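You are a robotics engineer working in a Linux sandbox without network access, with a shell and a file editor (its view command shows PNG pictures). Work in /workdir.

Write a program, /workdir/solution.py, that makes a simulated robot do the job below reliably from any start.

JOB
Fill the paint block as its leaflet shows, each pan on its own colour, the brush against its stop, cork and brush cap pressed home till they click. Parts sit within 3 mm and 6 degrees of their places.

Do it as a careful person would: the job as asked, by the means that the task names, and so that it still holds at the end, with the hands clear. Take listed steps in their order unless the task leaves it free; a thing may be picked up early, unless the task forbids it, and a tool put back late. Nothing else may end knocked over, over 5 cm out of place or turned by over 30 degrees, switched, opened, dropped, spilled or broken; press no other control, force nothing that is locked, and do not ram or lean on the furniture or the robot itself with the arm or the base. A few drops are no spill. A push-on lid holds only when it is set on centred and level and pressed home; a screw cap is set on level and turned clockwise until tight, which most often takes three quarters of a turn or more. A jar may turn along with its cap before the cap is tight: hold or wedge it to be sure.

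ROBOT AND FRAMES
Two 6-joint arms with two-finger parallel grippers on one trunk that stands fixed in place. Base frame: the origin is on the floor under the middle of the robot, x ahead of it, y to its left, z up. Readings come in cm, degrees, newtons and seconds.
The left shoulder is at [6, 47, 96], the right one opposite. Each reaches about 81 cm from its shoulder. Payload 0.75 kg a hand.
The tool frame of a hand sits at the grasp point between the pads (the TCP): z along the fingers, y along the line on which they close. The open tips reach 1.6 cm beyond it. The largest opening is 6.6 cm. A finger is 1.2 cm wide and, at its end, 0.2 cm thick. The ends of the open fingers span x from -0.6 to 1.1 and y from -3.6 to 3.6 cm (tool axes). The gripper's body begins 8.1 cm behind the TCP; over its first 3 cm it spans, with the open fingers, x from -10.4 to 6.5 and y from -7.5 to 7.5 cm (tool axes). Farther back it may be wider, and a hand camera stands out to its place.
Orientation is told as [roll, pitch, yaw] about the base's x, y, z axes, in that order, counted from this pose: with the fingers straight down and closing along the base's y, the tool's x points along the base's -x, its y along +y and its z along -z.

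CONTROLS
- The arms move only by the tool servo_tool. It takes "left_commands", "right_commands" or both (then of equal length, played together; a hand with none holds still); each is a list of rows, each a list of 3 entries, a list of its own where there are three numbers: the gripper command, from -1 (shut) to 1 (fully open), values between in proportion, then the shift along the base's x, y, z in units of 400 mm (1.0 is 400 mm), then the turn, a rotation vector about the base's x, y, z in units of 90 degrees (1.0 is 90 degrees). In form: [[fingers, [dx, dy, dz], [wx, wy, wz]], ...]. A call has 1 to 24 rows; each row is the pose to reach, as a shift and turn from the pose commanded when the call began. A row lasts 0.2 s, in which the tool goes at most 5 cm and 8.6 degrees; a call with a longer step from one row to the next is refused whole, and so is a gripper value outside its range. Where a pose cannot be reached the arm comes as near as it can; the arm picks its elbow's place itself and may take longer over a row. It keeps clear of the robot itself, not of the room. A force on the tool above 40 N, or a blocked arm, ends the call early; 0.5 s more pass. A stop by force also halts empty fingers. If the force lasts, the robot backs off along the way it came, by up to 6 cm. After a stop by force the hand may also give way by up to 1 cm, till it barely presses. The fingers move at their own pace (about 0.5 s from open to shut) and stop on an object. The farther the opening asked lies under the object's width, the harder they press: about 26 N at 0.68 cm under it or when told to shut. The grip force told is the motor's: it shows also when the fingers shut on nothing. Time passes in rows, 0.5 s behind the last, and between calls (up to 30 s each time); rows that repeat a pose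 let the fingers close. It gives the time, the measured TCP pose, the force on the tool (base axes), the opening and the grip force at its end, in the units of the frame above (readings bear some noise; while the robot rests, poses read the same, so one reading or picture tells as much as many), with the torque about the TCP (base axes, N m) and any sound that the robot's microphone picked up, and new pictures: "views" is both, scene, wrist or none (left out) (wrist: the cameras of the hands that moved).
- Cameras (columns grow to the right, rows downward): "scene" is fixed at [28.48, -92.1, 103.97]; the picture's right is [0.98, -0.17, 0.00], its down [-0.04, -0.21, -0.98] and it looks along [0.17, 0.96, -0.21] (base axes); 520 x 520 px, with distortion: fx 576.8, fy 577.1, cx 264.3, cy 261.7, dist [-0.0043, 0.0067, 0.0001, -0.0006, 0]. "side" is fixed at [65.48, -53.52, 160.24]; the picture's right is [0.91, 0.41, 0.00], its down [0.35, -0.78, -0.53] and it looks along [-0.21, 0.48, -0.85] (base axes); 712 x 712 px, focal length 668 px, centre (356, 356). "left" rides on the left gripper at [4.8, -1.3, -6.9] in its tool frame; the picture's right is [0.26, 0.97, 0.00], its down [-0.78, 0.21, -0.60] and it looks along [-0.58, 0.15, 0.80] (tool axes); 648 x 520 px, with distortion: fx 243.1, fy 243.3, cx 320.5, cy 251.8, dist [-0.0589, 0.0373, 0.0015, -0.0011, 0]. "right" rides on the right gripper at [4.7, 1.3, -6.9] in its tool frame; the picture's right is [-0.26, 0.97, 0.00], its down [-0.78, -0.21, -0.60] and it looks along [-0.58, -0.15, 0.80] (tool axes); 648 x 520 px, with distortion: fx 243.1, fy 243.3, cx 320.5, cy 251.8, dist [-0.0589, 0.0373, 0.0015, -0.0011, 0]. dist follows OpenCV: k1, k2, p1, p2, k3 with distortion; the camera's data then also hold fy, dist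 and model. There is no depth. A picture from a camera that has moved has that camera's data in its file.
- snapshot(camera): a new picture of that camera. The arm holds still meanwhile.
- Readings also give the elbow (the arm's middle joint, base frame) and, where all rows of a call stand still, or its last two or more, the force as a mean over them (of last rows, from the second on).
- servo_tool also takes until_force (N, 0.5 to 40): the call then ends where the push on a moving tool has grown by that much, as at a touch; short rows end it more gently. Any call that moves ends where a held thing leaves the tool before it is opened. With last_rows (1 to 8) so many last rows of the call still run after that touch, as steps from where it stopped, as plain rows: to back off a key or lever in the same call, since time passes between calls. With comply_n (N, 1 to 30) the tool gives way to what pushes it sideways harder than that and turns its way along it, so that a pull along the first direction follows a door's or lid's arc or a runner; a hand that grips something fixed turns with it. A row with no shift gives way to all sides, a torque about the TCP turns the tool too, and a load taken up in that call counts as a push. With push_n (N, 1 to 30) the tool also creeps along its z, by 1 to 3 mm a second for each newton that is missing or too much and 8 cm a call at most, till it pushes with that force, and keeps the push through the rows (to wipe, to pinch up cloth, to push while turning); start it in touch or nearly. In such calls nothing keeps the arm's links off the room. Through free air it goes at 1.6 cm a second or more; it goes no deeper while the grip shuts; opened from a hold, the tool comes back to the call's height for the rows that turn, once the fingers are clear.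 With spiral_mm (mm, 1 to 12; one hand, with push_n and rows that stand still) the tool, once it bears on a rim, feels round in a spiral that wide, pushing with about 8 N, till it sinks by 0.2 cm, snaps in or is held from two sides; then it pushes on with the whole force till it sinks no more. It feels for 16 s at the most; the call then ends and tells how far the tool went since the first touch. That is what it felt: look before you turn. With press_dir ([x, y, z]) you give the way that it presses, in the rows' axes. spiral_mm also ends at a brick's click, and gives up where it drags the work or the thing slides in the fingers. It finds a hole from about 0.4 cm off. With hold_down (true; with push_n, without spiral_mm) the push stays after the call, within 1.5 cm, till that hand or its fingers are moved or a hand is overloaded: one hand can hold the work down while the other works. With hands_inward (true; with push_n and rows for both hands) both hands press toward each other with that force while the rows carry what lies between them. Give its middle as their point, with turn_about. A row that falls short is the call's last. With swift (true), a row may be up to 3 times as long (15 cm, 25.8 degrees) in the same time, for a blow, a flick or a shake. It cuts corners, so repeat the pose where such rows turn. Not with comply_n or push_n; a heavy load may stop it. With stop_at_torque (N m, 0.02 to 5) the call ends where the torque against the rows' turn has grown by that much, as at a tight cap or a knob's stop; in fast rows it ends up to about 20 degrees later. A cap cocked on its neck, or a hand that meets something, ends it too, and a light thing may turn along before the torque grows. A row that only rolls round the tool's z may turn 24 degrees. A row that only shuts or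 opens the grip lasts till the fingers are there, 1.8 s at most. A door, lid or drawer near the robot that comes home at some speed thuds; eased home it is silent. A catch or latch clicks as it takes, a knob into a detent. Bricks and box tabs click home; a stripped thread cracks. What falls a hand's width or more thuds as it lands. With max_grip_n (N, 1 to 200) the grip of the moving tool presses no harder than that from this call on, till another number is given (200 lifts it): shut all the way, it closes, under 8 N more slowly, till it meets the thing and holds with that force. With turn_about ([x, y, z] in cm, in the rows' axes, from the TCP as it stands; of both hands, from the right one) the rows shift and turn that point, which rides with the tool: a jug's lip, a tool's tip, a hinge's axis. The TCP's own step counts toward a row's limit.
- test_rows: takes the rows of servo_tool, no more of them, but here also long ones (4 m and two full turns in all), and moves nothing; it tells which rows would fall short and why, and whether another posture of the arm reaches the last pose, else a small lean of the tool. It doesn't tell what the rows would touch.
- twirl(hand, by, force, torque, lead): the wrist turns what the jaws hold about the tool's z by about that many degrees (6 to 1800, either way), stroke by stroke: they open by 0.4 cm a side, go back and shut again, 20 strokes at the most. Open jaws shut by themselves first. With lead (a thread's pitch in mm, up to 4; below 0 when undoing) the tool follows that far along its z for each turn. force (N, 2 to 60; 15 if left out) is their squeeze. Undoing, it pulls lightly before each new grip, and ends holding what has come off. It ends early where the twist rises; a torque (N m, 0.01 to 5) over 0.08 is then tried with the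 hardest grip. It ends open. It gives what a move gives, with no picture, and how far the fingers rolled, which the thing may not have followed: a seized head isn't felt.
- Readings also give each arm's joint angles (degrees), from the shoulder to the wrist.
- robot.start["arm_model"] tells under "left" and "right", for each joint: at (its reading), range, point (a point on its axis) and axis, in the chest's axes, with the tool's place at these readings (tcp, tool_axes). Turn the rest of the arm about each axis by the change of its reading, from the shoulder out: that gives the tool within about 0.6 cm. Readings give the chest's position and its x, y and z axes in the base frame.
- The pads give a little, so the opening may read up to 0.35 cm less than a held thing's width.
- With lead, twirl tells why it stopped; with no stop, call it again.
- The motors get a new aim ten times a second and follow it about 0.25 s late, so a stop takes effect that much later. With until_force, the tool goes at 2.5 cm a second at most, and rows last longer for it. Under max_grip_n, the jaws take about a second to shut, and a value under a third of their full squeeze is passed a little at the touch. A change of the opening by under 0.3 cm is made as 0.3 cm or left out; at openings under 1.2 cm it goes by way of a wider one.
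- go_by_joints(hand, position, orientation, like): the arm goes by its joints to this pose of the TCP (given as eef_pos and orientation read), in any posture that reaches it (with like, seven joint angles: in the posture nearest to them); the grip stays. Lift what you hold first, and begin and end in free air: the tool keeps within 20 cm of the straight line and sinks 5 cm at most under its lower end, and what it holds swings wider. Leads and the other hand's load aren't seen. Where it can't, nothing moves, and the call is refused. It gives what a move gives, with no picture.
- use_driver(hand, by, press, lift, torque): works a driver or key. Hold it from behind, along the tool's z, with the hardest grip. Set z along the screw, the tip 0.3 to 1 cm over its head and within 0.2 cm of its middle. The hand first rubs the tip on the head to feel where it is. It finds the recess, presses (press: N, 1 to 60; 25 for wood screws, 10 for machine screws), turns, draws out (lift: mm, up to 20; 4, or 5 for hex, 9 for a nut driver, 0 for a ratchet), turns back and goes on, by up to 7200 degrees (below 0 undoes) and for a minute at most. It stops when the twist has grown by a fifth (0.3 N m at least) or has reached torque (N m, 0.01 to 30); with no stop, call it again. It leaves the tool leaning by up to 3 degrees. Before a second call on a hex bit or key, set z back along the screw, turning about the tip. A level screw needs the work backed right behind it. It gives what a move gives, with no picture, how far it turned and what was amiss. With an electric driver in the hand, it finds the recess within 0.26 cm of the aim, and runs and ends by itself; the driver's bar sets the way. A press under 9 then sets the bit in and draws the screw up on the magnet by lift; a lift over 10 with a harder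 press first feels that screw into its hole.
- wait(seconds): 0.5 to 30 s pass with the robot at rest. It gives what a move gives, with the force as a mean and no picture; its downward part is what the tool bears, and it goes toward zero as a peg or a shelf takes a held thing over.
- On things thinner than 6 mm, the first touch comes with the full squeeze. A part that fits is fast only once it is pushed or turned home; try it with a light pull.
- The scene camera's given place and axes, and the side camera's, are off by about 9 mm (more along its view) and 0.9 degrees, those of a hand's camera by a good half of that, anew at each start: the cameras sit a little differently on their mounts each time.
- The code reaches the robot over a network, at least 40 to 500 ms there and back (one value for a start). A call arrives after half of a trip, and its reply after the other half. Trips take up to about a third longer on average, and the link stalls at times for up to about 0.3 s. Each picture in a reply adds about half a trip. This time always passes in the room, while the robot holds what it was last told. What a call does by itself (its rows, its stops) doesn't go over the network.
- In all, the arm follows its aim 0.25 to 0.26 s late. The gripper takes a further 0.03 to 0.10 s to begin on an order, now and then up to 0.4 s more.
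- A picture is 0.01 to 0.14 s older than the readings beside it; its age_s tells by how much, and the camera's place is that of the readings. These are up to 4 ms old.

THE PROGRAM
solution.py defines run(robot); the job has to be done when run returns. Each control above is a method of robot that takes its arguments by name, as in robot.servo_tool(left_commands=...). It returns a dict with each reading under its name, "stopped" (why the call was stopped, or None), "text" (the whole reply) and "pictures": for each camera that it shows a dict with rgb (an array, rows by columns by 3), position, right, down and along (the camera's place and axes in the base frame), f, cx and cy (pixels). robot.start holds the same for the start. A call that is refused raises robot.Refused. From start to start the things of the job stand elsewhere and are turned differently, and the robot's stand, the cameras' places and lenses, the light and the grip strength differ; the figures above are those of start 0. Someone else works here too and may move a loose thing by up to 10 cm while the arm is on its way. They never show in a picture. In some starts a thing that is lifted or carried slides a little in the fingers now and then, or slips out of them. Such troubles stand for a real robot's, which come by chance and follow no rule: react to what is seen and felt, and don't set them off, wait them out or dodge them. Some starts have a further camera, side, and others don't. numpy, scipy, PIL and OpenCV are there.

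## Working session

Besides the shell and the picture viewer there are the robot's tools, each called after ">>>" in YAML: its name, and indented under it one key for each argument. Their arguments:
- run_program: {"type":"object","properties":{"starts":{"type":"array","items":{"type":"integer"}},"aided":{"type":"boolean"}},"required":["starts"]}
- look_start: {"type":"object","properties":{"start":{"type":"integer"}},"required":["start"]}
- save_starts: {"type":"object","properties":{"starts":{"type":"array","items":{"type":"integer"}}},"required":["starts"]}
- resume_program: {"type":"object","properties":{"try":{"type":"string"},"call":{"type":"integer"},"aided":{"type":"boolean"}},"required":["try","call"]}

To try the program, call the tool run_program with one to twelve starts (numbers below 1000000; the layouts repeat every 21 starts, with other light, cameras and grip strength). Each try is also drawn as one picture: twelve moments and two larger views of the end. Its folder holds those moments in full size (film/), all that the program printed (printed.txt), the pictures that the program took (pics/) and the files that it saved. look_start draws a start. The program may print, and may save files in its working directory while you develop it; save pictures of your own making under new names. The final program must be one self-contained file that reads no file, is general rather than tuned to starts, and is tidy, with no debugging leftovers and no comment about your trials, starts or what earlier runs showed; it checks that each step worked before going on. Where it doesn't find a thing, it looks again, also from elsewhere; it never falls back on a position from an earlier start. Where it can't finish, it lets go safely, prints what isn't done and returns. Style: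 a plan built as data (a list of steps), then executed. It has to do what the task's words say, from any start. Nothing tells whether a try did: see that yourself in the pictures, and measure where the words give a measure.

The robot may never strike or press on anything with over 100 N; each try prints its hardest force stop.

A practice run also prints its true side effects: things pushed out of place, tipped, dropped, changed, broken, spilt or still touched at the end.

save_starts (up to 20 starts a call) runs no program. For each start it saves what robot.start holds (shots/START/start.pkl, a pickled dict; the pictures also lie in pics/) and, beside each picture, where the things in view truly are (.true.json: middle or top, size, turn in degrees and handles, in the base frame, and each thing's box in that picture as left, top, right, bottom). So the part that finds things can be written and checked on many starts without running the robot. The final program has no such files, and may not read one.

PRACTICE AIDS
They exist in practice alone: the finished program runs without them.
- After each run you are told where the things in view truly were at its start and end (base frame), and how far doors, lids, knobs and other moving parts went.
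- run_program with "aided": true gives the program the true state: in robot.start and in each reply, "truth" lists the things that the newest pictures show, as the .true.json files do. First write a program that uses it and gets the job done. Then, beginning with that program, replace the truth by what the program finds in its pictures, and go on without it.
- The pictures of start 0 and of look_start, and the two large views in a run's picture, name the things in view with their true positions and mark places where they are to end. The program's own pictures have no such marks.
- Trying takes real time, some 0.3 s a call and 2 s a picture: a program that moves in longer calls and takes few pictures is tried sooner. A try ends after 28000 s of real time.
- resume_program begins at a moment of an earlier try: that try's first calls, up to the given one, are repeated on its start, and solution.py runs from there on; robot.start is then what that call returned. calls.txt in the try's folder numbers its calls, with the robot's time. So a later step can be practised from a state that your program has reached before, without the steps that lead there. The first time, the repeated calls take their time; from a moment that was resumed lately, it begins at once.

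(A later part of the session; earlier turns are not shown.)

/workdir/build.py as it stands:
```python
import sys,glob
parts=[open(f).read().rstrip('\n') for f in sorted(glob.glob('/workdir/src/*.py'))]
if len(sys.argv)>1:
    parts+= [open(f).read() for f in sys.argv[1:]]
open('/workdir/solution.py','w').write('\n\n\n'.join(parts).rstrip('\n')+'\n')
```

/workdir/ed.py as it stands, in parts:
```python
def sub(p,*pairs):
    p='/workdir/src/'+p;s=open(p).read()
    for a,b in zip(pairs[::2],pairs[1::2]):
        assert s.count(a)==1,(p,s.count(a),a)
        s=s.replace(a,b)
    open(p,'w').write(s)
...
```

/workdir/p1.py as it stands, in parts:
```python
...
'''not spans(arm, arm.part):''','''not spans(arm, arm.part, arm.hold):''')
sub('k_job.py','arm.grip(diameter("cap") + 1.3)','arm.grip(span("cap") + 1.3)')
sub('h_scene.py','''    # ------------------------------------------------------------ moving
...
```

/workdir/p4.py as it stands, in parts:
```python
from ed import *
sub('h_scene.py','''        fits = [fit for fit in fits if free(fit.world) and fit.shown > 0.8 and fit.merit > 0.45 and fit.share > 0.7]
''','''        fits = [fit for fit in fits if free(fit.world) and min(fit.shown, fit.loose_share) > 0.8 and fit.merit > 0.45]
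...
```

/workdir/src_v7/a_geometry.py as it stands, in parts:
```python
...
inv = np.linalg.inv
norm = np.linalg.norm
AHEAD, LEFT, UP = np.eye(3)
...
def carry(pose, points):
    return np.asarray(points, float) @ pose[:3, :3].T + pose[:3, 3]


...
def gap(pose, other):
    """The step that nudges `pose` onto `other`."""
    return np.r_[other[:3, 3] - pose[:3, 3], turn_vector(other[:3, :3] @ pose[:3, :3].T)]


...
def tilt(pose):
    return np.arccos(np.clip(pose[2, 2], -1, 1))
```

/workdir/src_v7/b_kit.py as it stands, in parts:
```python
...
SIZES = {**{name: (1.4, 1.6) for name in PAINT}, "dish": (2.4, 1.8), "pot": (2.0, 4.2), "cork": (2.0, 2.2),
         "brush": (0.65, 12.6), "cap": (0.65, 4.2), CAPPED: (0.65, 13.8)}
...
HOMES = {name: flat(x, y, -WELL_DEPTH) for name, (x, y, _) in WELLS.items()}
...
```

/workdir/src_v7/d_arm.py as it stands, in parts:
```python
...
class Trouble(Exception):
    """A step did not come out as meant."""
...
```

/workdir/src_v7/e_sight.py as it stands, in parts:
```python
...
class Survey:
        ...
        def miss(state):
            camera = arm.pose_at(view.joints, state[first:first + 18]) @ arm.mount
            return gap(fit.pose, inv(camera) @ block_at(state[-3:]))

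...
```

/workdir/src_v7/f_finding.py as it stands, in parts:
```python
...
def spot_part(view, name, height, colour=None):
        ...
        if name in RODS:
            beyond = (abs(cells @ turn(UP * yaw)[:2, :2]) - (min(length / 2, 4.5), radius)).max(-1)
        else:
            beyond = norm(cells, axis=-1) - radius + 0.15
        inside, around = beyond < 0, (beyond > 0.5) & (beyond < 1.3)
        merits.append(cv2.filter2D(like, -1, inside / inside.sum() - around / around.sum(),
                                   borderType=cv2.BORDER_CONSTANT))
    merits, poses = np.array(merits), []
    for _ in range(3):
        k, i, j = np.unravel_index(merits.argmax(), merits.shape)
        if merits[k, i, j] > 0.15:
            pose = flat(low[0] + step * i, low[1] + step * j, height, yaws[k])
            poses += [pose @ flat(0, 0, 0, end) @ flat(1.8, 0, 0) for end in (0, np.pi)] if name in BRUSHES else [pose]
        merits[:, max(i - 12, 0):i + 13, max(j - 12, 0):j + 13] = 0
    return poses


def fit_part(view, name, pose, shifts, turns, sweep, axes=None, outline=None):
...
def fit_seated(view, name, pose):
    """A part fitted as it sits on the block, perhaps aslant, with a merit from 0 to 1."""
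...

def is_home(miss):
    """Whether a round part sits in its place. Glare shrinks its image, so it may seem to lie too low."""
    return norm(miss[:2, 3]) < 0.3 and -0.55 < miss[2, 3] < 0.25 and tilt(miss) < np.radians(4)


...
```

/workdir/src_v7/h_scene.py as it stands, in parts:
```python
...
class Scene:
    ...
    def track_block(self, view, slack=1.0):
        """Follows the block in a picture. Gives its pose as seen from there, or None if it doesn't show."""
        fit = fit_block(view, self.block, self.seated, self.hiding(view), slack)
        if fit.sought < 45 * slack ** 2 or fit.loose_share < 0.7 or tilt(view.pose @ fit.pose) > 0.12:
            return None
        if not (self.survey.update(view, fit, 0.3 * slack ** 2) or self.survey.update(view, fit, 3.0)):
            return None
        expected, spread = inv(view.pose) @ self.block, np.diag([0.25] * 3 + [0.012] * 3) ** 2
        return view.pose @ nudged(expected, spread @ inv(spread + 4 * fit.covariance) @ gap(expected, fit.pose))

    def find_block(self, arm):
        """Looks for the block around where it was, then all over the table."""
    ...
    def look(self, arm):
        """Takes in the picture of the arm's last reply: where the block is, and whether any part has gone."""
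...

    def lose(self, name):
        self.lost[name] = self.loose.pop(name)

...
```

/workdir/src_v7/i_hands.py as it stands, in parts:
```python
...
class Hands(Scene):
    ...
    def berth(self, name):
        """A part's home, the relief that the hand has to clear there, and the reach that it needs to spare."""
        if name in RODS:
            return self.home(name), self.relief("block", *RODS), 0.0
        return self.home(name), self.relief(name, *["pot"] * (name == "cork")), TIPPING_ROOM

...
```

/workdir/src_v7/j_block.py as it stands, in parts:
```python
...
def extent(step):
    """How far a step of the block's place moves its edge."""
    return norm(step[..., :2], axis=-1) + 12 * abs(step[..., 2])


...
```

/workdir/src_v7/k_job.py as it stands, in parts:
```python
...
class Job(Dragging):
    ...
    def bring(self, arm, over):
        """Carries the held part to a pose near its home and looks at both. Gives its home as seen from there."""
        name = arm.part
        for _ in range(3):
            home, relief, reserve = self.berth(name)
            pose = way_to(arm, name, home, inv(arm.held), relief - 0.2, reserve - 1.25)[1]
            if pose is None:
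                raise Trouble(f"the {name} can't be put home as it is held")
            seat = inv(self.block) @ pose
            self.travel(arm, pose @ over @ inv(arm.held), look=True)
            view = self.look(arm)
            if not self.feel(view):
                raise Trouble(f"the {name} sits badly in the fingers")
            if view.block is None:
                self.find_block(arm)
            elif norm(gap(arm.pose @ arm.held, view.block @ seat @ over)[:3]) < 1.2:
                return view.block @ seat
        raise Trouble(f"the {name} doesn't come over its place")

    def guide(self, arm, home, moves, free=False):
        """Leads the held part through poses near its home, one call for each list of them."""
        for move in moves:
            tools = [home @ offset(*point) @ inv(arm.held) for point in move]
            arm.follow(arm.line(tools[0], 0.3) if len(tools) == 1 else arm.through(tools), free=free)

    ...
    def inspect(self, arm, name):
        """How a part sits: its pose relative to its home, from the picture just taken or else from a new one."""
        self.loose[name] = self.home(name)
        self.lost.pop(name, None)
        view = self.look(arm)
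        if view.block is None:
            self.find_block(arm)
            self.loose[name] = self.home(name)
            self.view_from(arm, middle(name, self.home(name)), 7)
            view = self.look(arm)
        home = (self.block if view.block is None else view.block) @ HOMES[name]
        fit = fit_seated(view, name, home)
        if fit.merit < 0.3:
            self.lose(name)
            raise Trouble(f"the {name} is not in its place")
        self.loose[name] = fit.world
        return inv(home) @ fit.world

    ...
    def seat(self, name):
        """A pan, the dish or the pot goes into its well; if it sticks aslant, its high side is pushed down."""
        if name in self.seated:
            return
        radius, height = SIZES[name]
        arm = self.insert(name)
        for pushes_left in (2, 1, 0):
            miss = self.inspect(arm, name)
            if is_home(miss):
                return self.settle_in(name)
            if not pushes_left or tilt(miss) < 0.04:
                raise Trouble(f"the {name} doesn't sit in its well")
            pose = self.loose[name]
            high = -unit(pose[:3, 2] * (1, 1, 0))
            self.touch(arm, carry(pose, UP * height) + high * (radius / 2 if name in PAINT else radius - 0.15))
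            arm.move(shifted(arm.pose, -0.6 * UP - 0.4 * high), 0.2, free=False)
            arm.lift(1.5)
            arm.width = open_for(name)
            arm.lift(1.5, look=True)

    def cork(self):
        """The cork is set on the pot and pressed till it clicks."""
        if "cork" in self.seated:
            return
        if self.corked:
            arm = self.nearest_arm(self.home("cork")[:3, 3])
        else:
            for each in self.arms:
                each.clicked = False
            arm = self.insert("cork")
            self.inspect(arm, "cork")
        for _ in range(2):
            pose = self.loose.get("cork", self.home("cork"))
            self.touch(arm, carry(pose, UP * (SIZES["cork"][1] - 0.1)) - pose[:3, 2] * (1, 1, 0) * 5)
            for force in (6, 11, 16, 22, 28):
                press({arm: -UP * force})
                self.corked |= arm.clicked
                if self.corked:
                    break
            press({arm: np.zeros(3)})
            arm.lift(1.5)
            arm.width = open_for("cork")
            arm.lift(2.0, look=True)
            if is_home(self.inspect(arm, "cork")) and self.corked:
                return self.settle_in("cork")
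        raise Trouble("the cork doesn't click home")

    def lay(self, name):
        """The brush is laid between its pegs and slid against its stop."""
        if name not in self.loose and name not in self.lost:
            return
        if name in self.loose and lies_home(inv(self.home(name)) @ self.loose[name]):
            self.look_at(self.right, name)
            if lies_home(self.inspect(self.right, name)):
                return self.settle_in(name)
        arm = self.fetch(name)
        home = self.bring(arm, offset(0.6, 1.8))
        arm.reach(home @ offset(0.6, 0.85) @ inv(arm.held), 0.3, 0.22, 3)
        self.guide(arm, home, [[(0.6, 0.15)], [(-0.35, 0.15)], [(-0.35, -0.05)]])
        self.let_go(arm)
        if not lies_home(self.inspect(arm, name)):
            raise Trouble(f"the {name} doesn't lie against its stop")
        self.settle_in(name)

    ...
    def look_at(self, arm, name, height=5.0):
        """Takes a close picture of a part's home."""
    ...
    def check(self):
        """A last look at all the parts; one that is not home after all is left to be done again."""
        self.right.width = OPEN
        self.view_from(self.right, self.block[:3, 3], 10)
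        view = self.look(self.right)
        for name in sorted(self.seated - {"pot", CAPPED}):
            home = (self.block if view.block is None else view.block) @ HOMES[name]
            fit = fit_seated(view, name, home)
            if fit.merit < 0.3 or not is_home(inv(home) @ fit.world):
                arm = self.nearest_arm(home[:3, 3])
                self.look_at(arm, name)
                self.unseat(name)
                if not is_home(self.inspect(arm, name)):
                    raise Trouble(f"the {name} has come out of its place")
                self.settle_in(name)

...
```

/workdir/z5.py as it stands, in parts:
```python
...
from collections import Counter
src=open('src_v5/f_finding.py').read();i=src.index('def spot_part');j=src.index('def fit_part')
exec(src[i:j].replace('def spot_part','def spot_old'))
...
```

```bash
cd /workdir && cat ed.py && grep -n "is_home\|view.block is None" src/*.py && python - <<'E'
from ed import *
sub('f_finding.py','''def is_home(miss):
    """Whether a round part sits in its place. Glare shrinks its image, so it may seem to lie too low."""
    return norm(miss[:2, 3]) < 0.3 and -0.55 < miss[2, 3] < 0.25 and tilt(miss) < np.radians(4)
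''','''def is_home(name, miss):
    """Whether a round part sits in its place, going by its top.

    Glare shrinks its image, so it may seem to lie too low; the cork's side is too like the wood to tell a small tilt.
    """
    top = UP * SIZES[name][1]
    x, y, z = carry(miss, top) - top
    return np.hypot(x, y) < 0.3 and -0.55 < z < 0.25 and tilt(miss) < np.radians(9 if name == "cork" else 4)
''')
sub('h_scene.py','''        if fit.sought < 45 * slack ** 2 or fit.loose_share < 0.7 or tilt(view.pose @ fit.pose) > 0.12:
''','''        fewest = 45 * (slack if fit.loose_share > 0.95 else slack ** 2)
        if fit.sought < fewest or fit.loose_share < 0.7 or tilt(view.pose @ fit.pose) > 0.12:
''','''    def lose(self, name):
''','''    def block_in(self, view):
        """The block's pose as seen in a picture or, if too little of it shows there, as it was last found."""
        return self.block if view.block is None else view.block

    def lose(self, name):
''')
sub('k_job.py','''        for _ in range(3):
            home, relief, reserve = self.berth(name)
''','''        for just_found in (False, True, True):
            home, relief, reserve = self.berth(name)
''','''            if view.block is None:
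                self.find_block(arm)
            elif norm(gap(arm.pose @ arm.held, view.block @ seat @ over)[:3]) < 1.2:
                return view.block @ seat
''','''            if view.block is None and not just_found:
                self.find_block(arm)
            elif norm(gap(arm.pose @ arm.held, self.block_in(view) @ seat @ over)[:3]) < 1.2:
                return self.block_in(view) @ seat
''','''        home = (self.block if view.block is None else view.block) @ HOMES[name]
        fit = fit_seated(view, name, home)
        if fit.merit < 0.3:
''','''        home = self.block_in(view) @ HOMES[name]
        fit = fit_seated(view, name, home)
        if fit.merit < 0.3:
''','''            if is_home(miss):
''','''            if is_home(name, miss):
''','''is_home(self.inspect(arm, "cork"))''','''is_home("cork", self.inspect(arm, "cork"))''',
'''        self.guide(arm, home, [[(0.6, 0.15)], [(-0.35, 0.15)], [(-0.35, -0.05)]])
''','''        self.guide(arm, home, [[(0.6, 0.15)]])
        for beyond in (0.35, 0.8, 1.3):
            self.guide(arm, home, [[(-beyond, 0.15)]])
            if (inv(home) @ arm.pose @ arm.held)[0, 3] < 0.07:
                break
        self.guide(arm, home, [[(-beyond, -0.05)]])
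''','''        for _ in range(3):
            self.look_at(arm, name, height)
            before, view = self.survey.place, self.look(arm)
            if view.block is None:
                self.find_block(arm)
            elif extent(self.survey.place - before) < 1.0:
                return view, view.block @ HOMES[name]
        raise Trouble("the block doesn't show from close by")
''','''        for just_found in (False, True, True):
            self.look_at(arm, name, height)
            before, view = self.survey.place, self.look(arm)
            if view.block is None and not just_found:
                self.find_block(arm)
            elif extent(self.survey.place - before) < 1.0:
                return view, self.block_in(view) @ HOMES[name]
        raise Trouble("the block is not where it was")
''','''            home = (self.block if view.block is None else view.block) @ HOMES[name]
''','''            home = self.block_in(view) @ HOMES[name]
''','''not is_home(inv(home) @ fit.world)''','''not is_home(name, inv(home) @ fit.world)''','''not is_home(self.inspect(arm, name))''','''not is_home(name, self.inspect(arm, name))''')
E
grep -n "is_home\|block_in" src/*.py; cat src/j_block.py
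```

```text
def sub(p,*pairs):
    p='/workdir/src/'+p;s=open(p).read()
    for a,b in zip(pairs[::2],pairs[1::2]):
        assert s.count(a)==1,(p,s.count(a),a)
        s=s.replace(a,b)
    open(p,'w').write(s)
def between(p,a,b,new):
    p='/workdir/src/'+p;s=open(p).read();i=s.index(a);j=s.index(b,i) if b else len(s)
    open(p,'w').write(s[:i]+new+s[j:])
src/f_finding.py:227:def is_home(miss):
src/h_scene.py:225:        if view.block is None and sample(view.bare, pixels)[view.clear(pixels)].sum() > 12:
src/k_job.py:42:            if view.block is None:
src/k_job.py:69:        if view.block is None:
src/k_job.py:74:        home = (self.block if view.block is None else view.block) @ HOMES[name]
src/k_job.py:105:            if is_home(miss):
src/k_job.py:140:            if is_home(self.inspect(arm, "cork")) and self.corked:
src/k_job.py:248:            if view.block is None:
src/k_job.py:260:            home = (self.block if view.block is None else view.block) @ HOMES[name]
src/k_job.py:262:            if fit.merit < 0.3 or not is_home(inv(home) @ fit.world):
src/k_job.py:266:                if not is_home(self.inspect(arm, name)):
src/f_finding.py:227:def is_home(name, miss):
src/h_scene.py:235:    def block_in(self, view):
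src/k_job.py:44:            elif norm(gap(arm.pose @ arm.held, self.block_in(view) @ seat @ over)[:3]) < 1.2:
src/k_job.py:45:                return self.block_in(view) @ seat
src/k_job.py:74:        home = self.block_in(view) @ HOMES[name]
src/k_job.py:105:            if is_home(name, miss):
src/k_job.py:140:            if is_home("cork", self.inspect(arm, "cork")) and self.corked:
src/k_job.py:256:                return view, self.block_in(view) @ HOMES[name]
src/k_job.py:265:            home = self.block_in(view) @ HOMES[name]
src/k_job.py:267:            if fit.merit < 0.3 or not is_home(name, inv(home) @ fit.world):
src/k_job.py:271:                if not is_home(name, self.inspect(arm, name)):
# ---------------------------------------------------------------- drawing the block within easy reach

STEADY = np.array([-8.4, BED, 0.0])                     # where the left hand holds the block down
WALLS = [(np.array(WELLS[a][:2]), np.array(WELLS[b][:2]), {a, b}) for a in PAINT for b in PAINT
         if 0 < norm(np.subtract(WELLS[a], WELLS[b])) < 6.5]


def beyond_block(places, points):
    """How far points lie outside the block when it stands at these places."""
    offsets = points[:, 0] + 1j * points[:, 1] - (places[..., :1] + 1j * places[..., 1:2])
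    offsets = offsets * np.exp(-1j * places[..., 2:])
    return np.hypot(np.maximum(abs(offsets.real) - BLOCK_HALF[0], 0), np.maximum(abs(offsets.imag) - BLOCK_HALF[1], 0))


def extent(step):
    """How far a step of the block's place moves its edge."""
    return norm(step[..., :2], axis=-1) + 12 * abs(step[..., 2])


def routes_from(place, front):
    """Routes of two straight legs to places where the brush's bed faces the robot: start, corner and end."""
    yaw = np.clip(wrap(place[2] + np.pi / 2), -0.17, 0.17) - np.pi / 2
    yaw = place[2] + wrap(yaw - place[2])
    ends = np.array([(*place[:2], yaw), *product(front + np.arange(9.5, 22, 1.5), range(-16, 9, 2), [yaw])])
    shares = np.array(list(product((0, 0.5, 1), repeat=3)))
    corners = place + shares * (ends[:, None] - place)
    return np.stack(np.broadcast_arrays(place, corners, ends[:, None]), 2)


def course(routes):
    return np.concatenate([np.linspace(routes[..., k, :], routes[..., k + 1, :], 8, axis=-2) for k in (0, 1)], -2)


class Dragging(Hands):
    """The far wells are at the edge of the arms' reach, so the block is drawn nearer before it is filled."""

    def efforts(self, ends):
        """For each place of the block: the work with each round part if it is left or set aside, and the rest."""
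        def lean(arm, point):
            return arm.lean_for(np.array([carry(block_at(end), point) for end in ends]))

        left, aside = {}, {}
        for name in set(GRIP_HEIGHTS) & set(self.loose):
            leans = np.array([lean(arm, HOMES[name][:3, 3]) for arm in self.arms])
            strain = 0.04 * np.maximum(leans - 10, 0) + 0.5 * np.maximum(leans - 20, 0)
            far = np.array([[arm.lean_for(self.loose[name][:3, 3]) > STEEPEST - 3] for arm in self.arms])
            left[name], aside[name] = (strain + far).min(0), strain.min(0) + 1
        rest = sum(0.5 * np.maximum(lean(arm, point) - most, 0) for arm, point, most in (
            (self.right, HOMES["brush"][:3, 3], 12), (self.right, (3, BED, 0), 0), (self.left, STEADY, 28)))
        return left, aside, rest

    def best_route(self):
        """The route that makes the least work in all, and the parts that stand in its way."""
        place = self.survey.place
        routes = routes_from(place, self.bench.front)
        places = course(routes)
        fixed = (self.relief("block", *(set(SIZES) - {"brush"})) > 0).astype(np.uint8)
        border = MAP[fixed > cv2.erode(fixed, disc(CELL))][::4]
        border = border[norm(border[:, :2] - (place[:2] + (self.bench.front + 12, 0)) / 2, axis=1) < 30]
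        room = np.array([beyond_block(each, border).min(-1) for each in places])
        left, aside, rest = self.efforts(routes[:, 0, 2])
        legs = extent(np.diff(routes, axis=2))
        costs = (rest[:, None] + (0.02 * legs + 0.5 * (legs > 1.0)).sum(-1)
                 + 10 * np.maximum(np.minimum(room[..., 0], 1.5) - 0.2 - room.min(-1), 0)
                 + 2 * np.maximum(self.bench.front + 9 - places[..., 0].min(-1), 0))
        blocked = {}
        for name in set(self.loose) - {"brush"}:
            radius = 2.2 if name == "cap" else SIZES[name][0]
            clear = beyond_block(places, self.loose[name][None, :2, 3])[..., 0] - radius
            blocked[name] = clear.min(-1) < np.minimum(clear[..., 0] - 0.2, 0.9)
            costs += np.where(blocked[name], *(each.get(name, np.full(len(rest), usual))[:, None]
                                               for each, usual in ((aside, 2), (left, 0))))
            costs += 100 * blocked[name] * (name in self.stuck)
        best = np.unravel_index(costs.argmin(), costs.shape)
        return routes[best], [name for name in blocked if blocked[name][best]]

    def draw_block_near(self):
        if self.station is not None and (extent(self.survey.place - self.station) < 4 or len(self.seated) > 6):
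            return
        self.find_lost()
        for _ in range(30):
            route, in_way = self.best_route()
            legs = extent(np.diff(route, axis=0))
            if legs.sum() < 1.5:
                self.station = self.survey.place
                return
            if in_way:
                swept_over = relief_of([carry(block_at(place), BLOCK_BODY) for place in course(route)])
                name = max(in_way, key=lambda name: abs(self.loose[name][1, 3]) - self.loose[name][0, 3])
                self.set_aside(name, block_at(route[2]), grown(swept_over, 0.5) > 0)
            else:
                self.drag(route[1] if legs[0] > 1.0 else route[2])
            self.find_lost()
        raise Trouble("the block doesn't come near")

    def best_stroke(self, goal):
        """The pinch of a wall between two wells that takes the block farthest: arm, hold, opening and end place."""
        places = np.linspace(self.survey.place, goal, 9)
        blocks, relief, strokes = np.array([block_at(place) for place in places]), self.relief("block"), []
        for a, b, names in WALLS:
            for lean in range(-10, 41, 10) if not names & self.seated else ():
                hold = tool_at(np.r_[(a + b) / 2, -0.3], heading(b - a) - np.pi / 2, np.radians(lean))
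                tools = blocks @ hold
                crowded = crowding(shifted(tools, UP * 0.3), relief, norm(b - a))
                for arm in self.arms:
                    good = (arm.spare(tools) > 0.6) & (crowded < 10)
                    last = np.argmin(np.r_[good, False]) - 1
                    if last > 0:
                        cost = 0.05 * abs(lean) + 0.1 * norm(a + b) + 0.5 * arm.parked - 0.3 * norm(b - a) - 2 * last
                        strokes.append((cost, arm, hold, norm(b - a) - 0.1, tools[:last + 1], places[last]))
        for _, arm, hold, opening, tools, end in sorted(strokes, key=lambda stroke: stroke[0]):
            joints = [arm.joints_for(tool) for tool in tools]
            if all(each is not None for each in joints) and abs(np.diff(joints, axis=0)).max() < 0.5:
                return arm, hold, opening, end
        raise Trouble("the block can't be pinched")

    def drag(self, goal):
        """One stroke toward a place."""
        arm, hold, arm.width, end = self.best_stroke(goal)
        before = self.survey.place
        self.travel(arm, shifted(self.block @ hold, UP * 4), look=True)
        if self.look(arm).block is None:
            self.find_block(arm)
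            return
        if self.lost or extent(self.survey.place - before) > 2:
            return
        arm.descend(self.block @ hold, 0.8)
        wall = arm.width + 0.1 - 2.9
        if abs(arm.grip(0) - wall) > 0.4:
            raise Trouble("the block's wall is not between the fingers")
        hold = inv(self.block) @ arm.pose
        count = int(extent(end - self.survey.place) / 0.7) + 2
        try:
            arm.follow(arm.through([block_at(place) @ hold for place in np.linspace(self.survey.place, end, count)]),
                       rest=2, free=False)
        finally:
            self.survey.place = place_of(arm.pose @ inv(hold))
            self.survey.loosen(2.0)
        press({arm: np.zeros(3)})
        arm.grip(wall + 2)
        arm.lift(5, look=True)
        if self.track_block(hand_view(arm), slack=2.0) is None:
            self.find_block(arm)
```

```bash
cd /workdir && python build.py dev_log.py && awk 'length>120' src/*.py; python -m pyflakes solution.py 2>/dev/null | head
```

```text
(no output)
```

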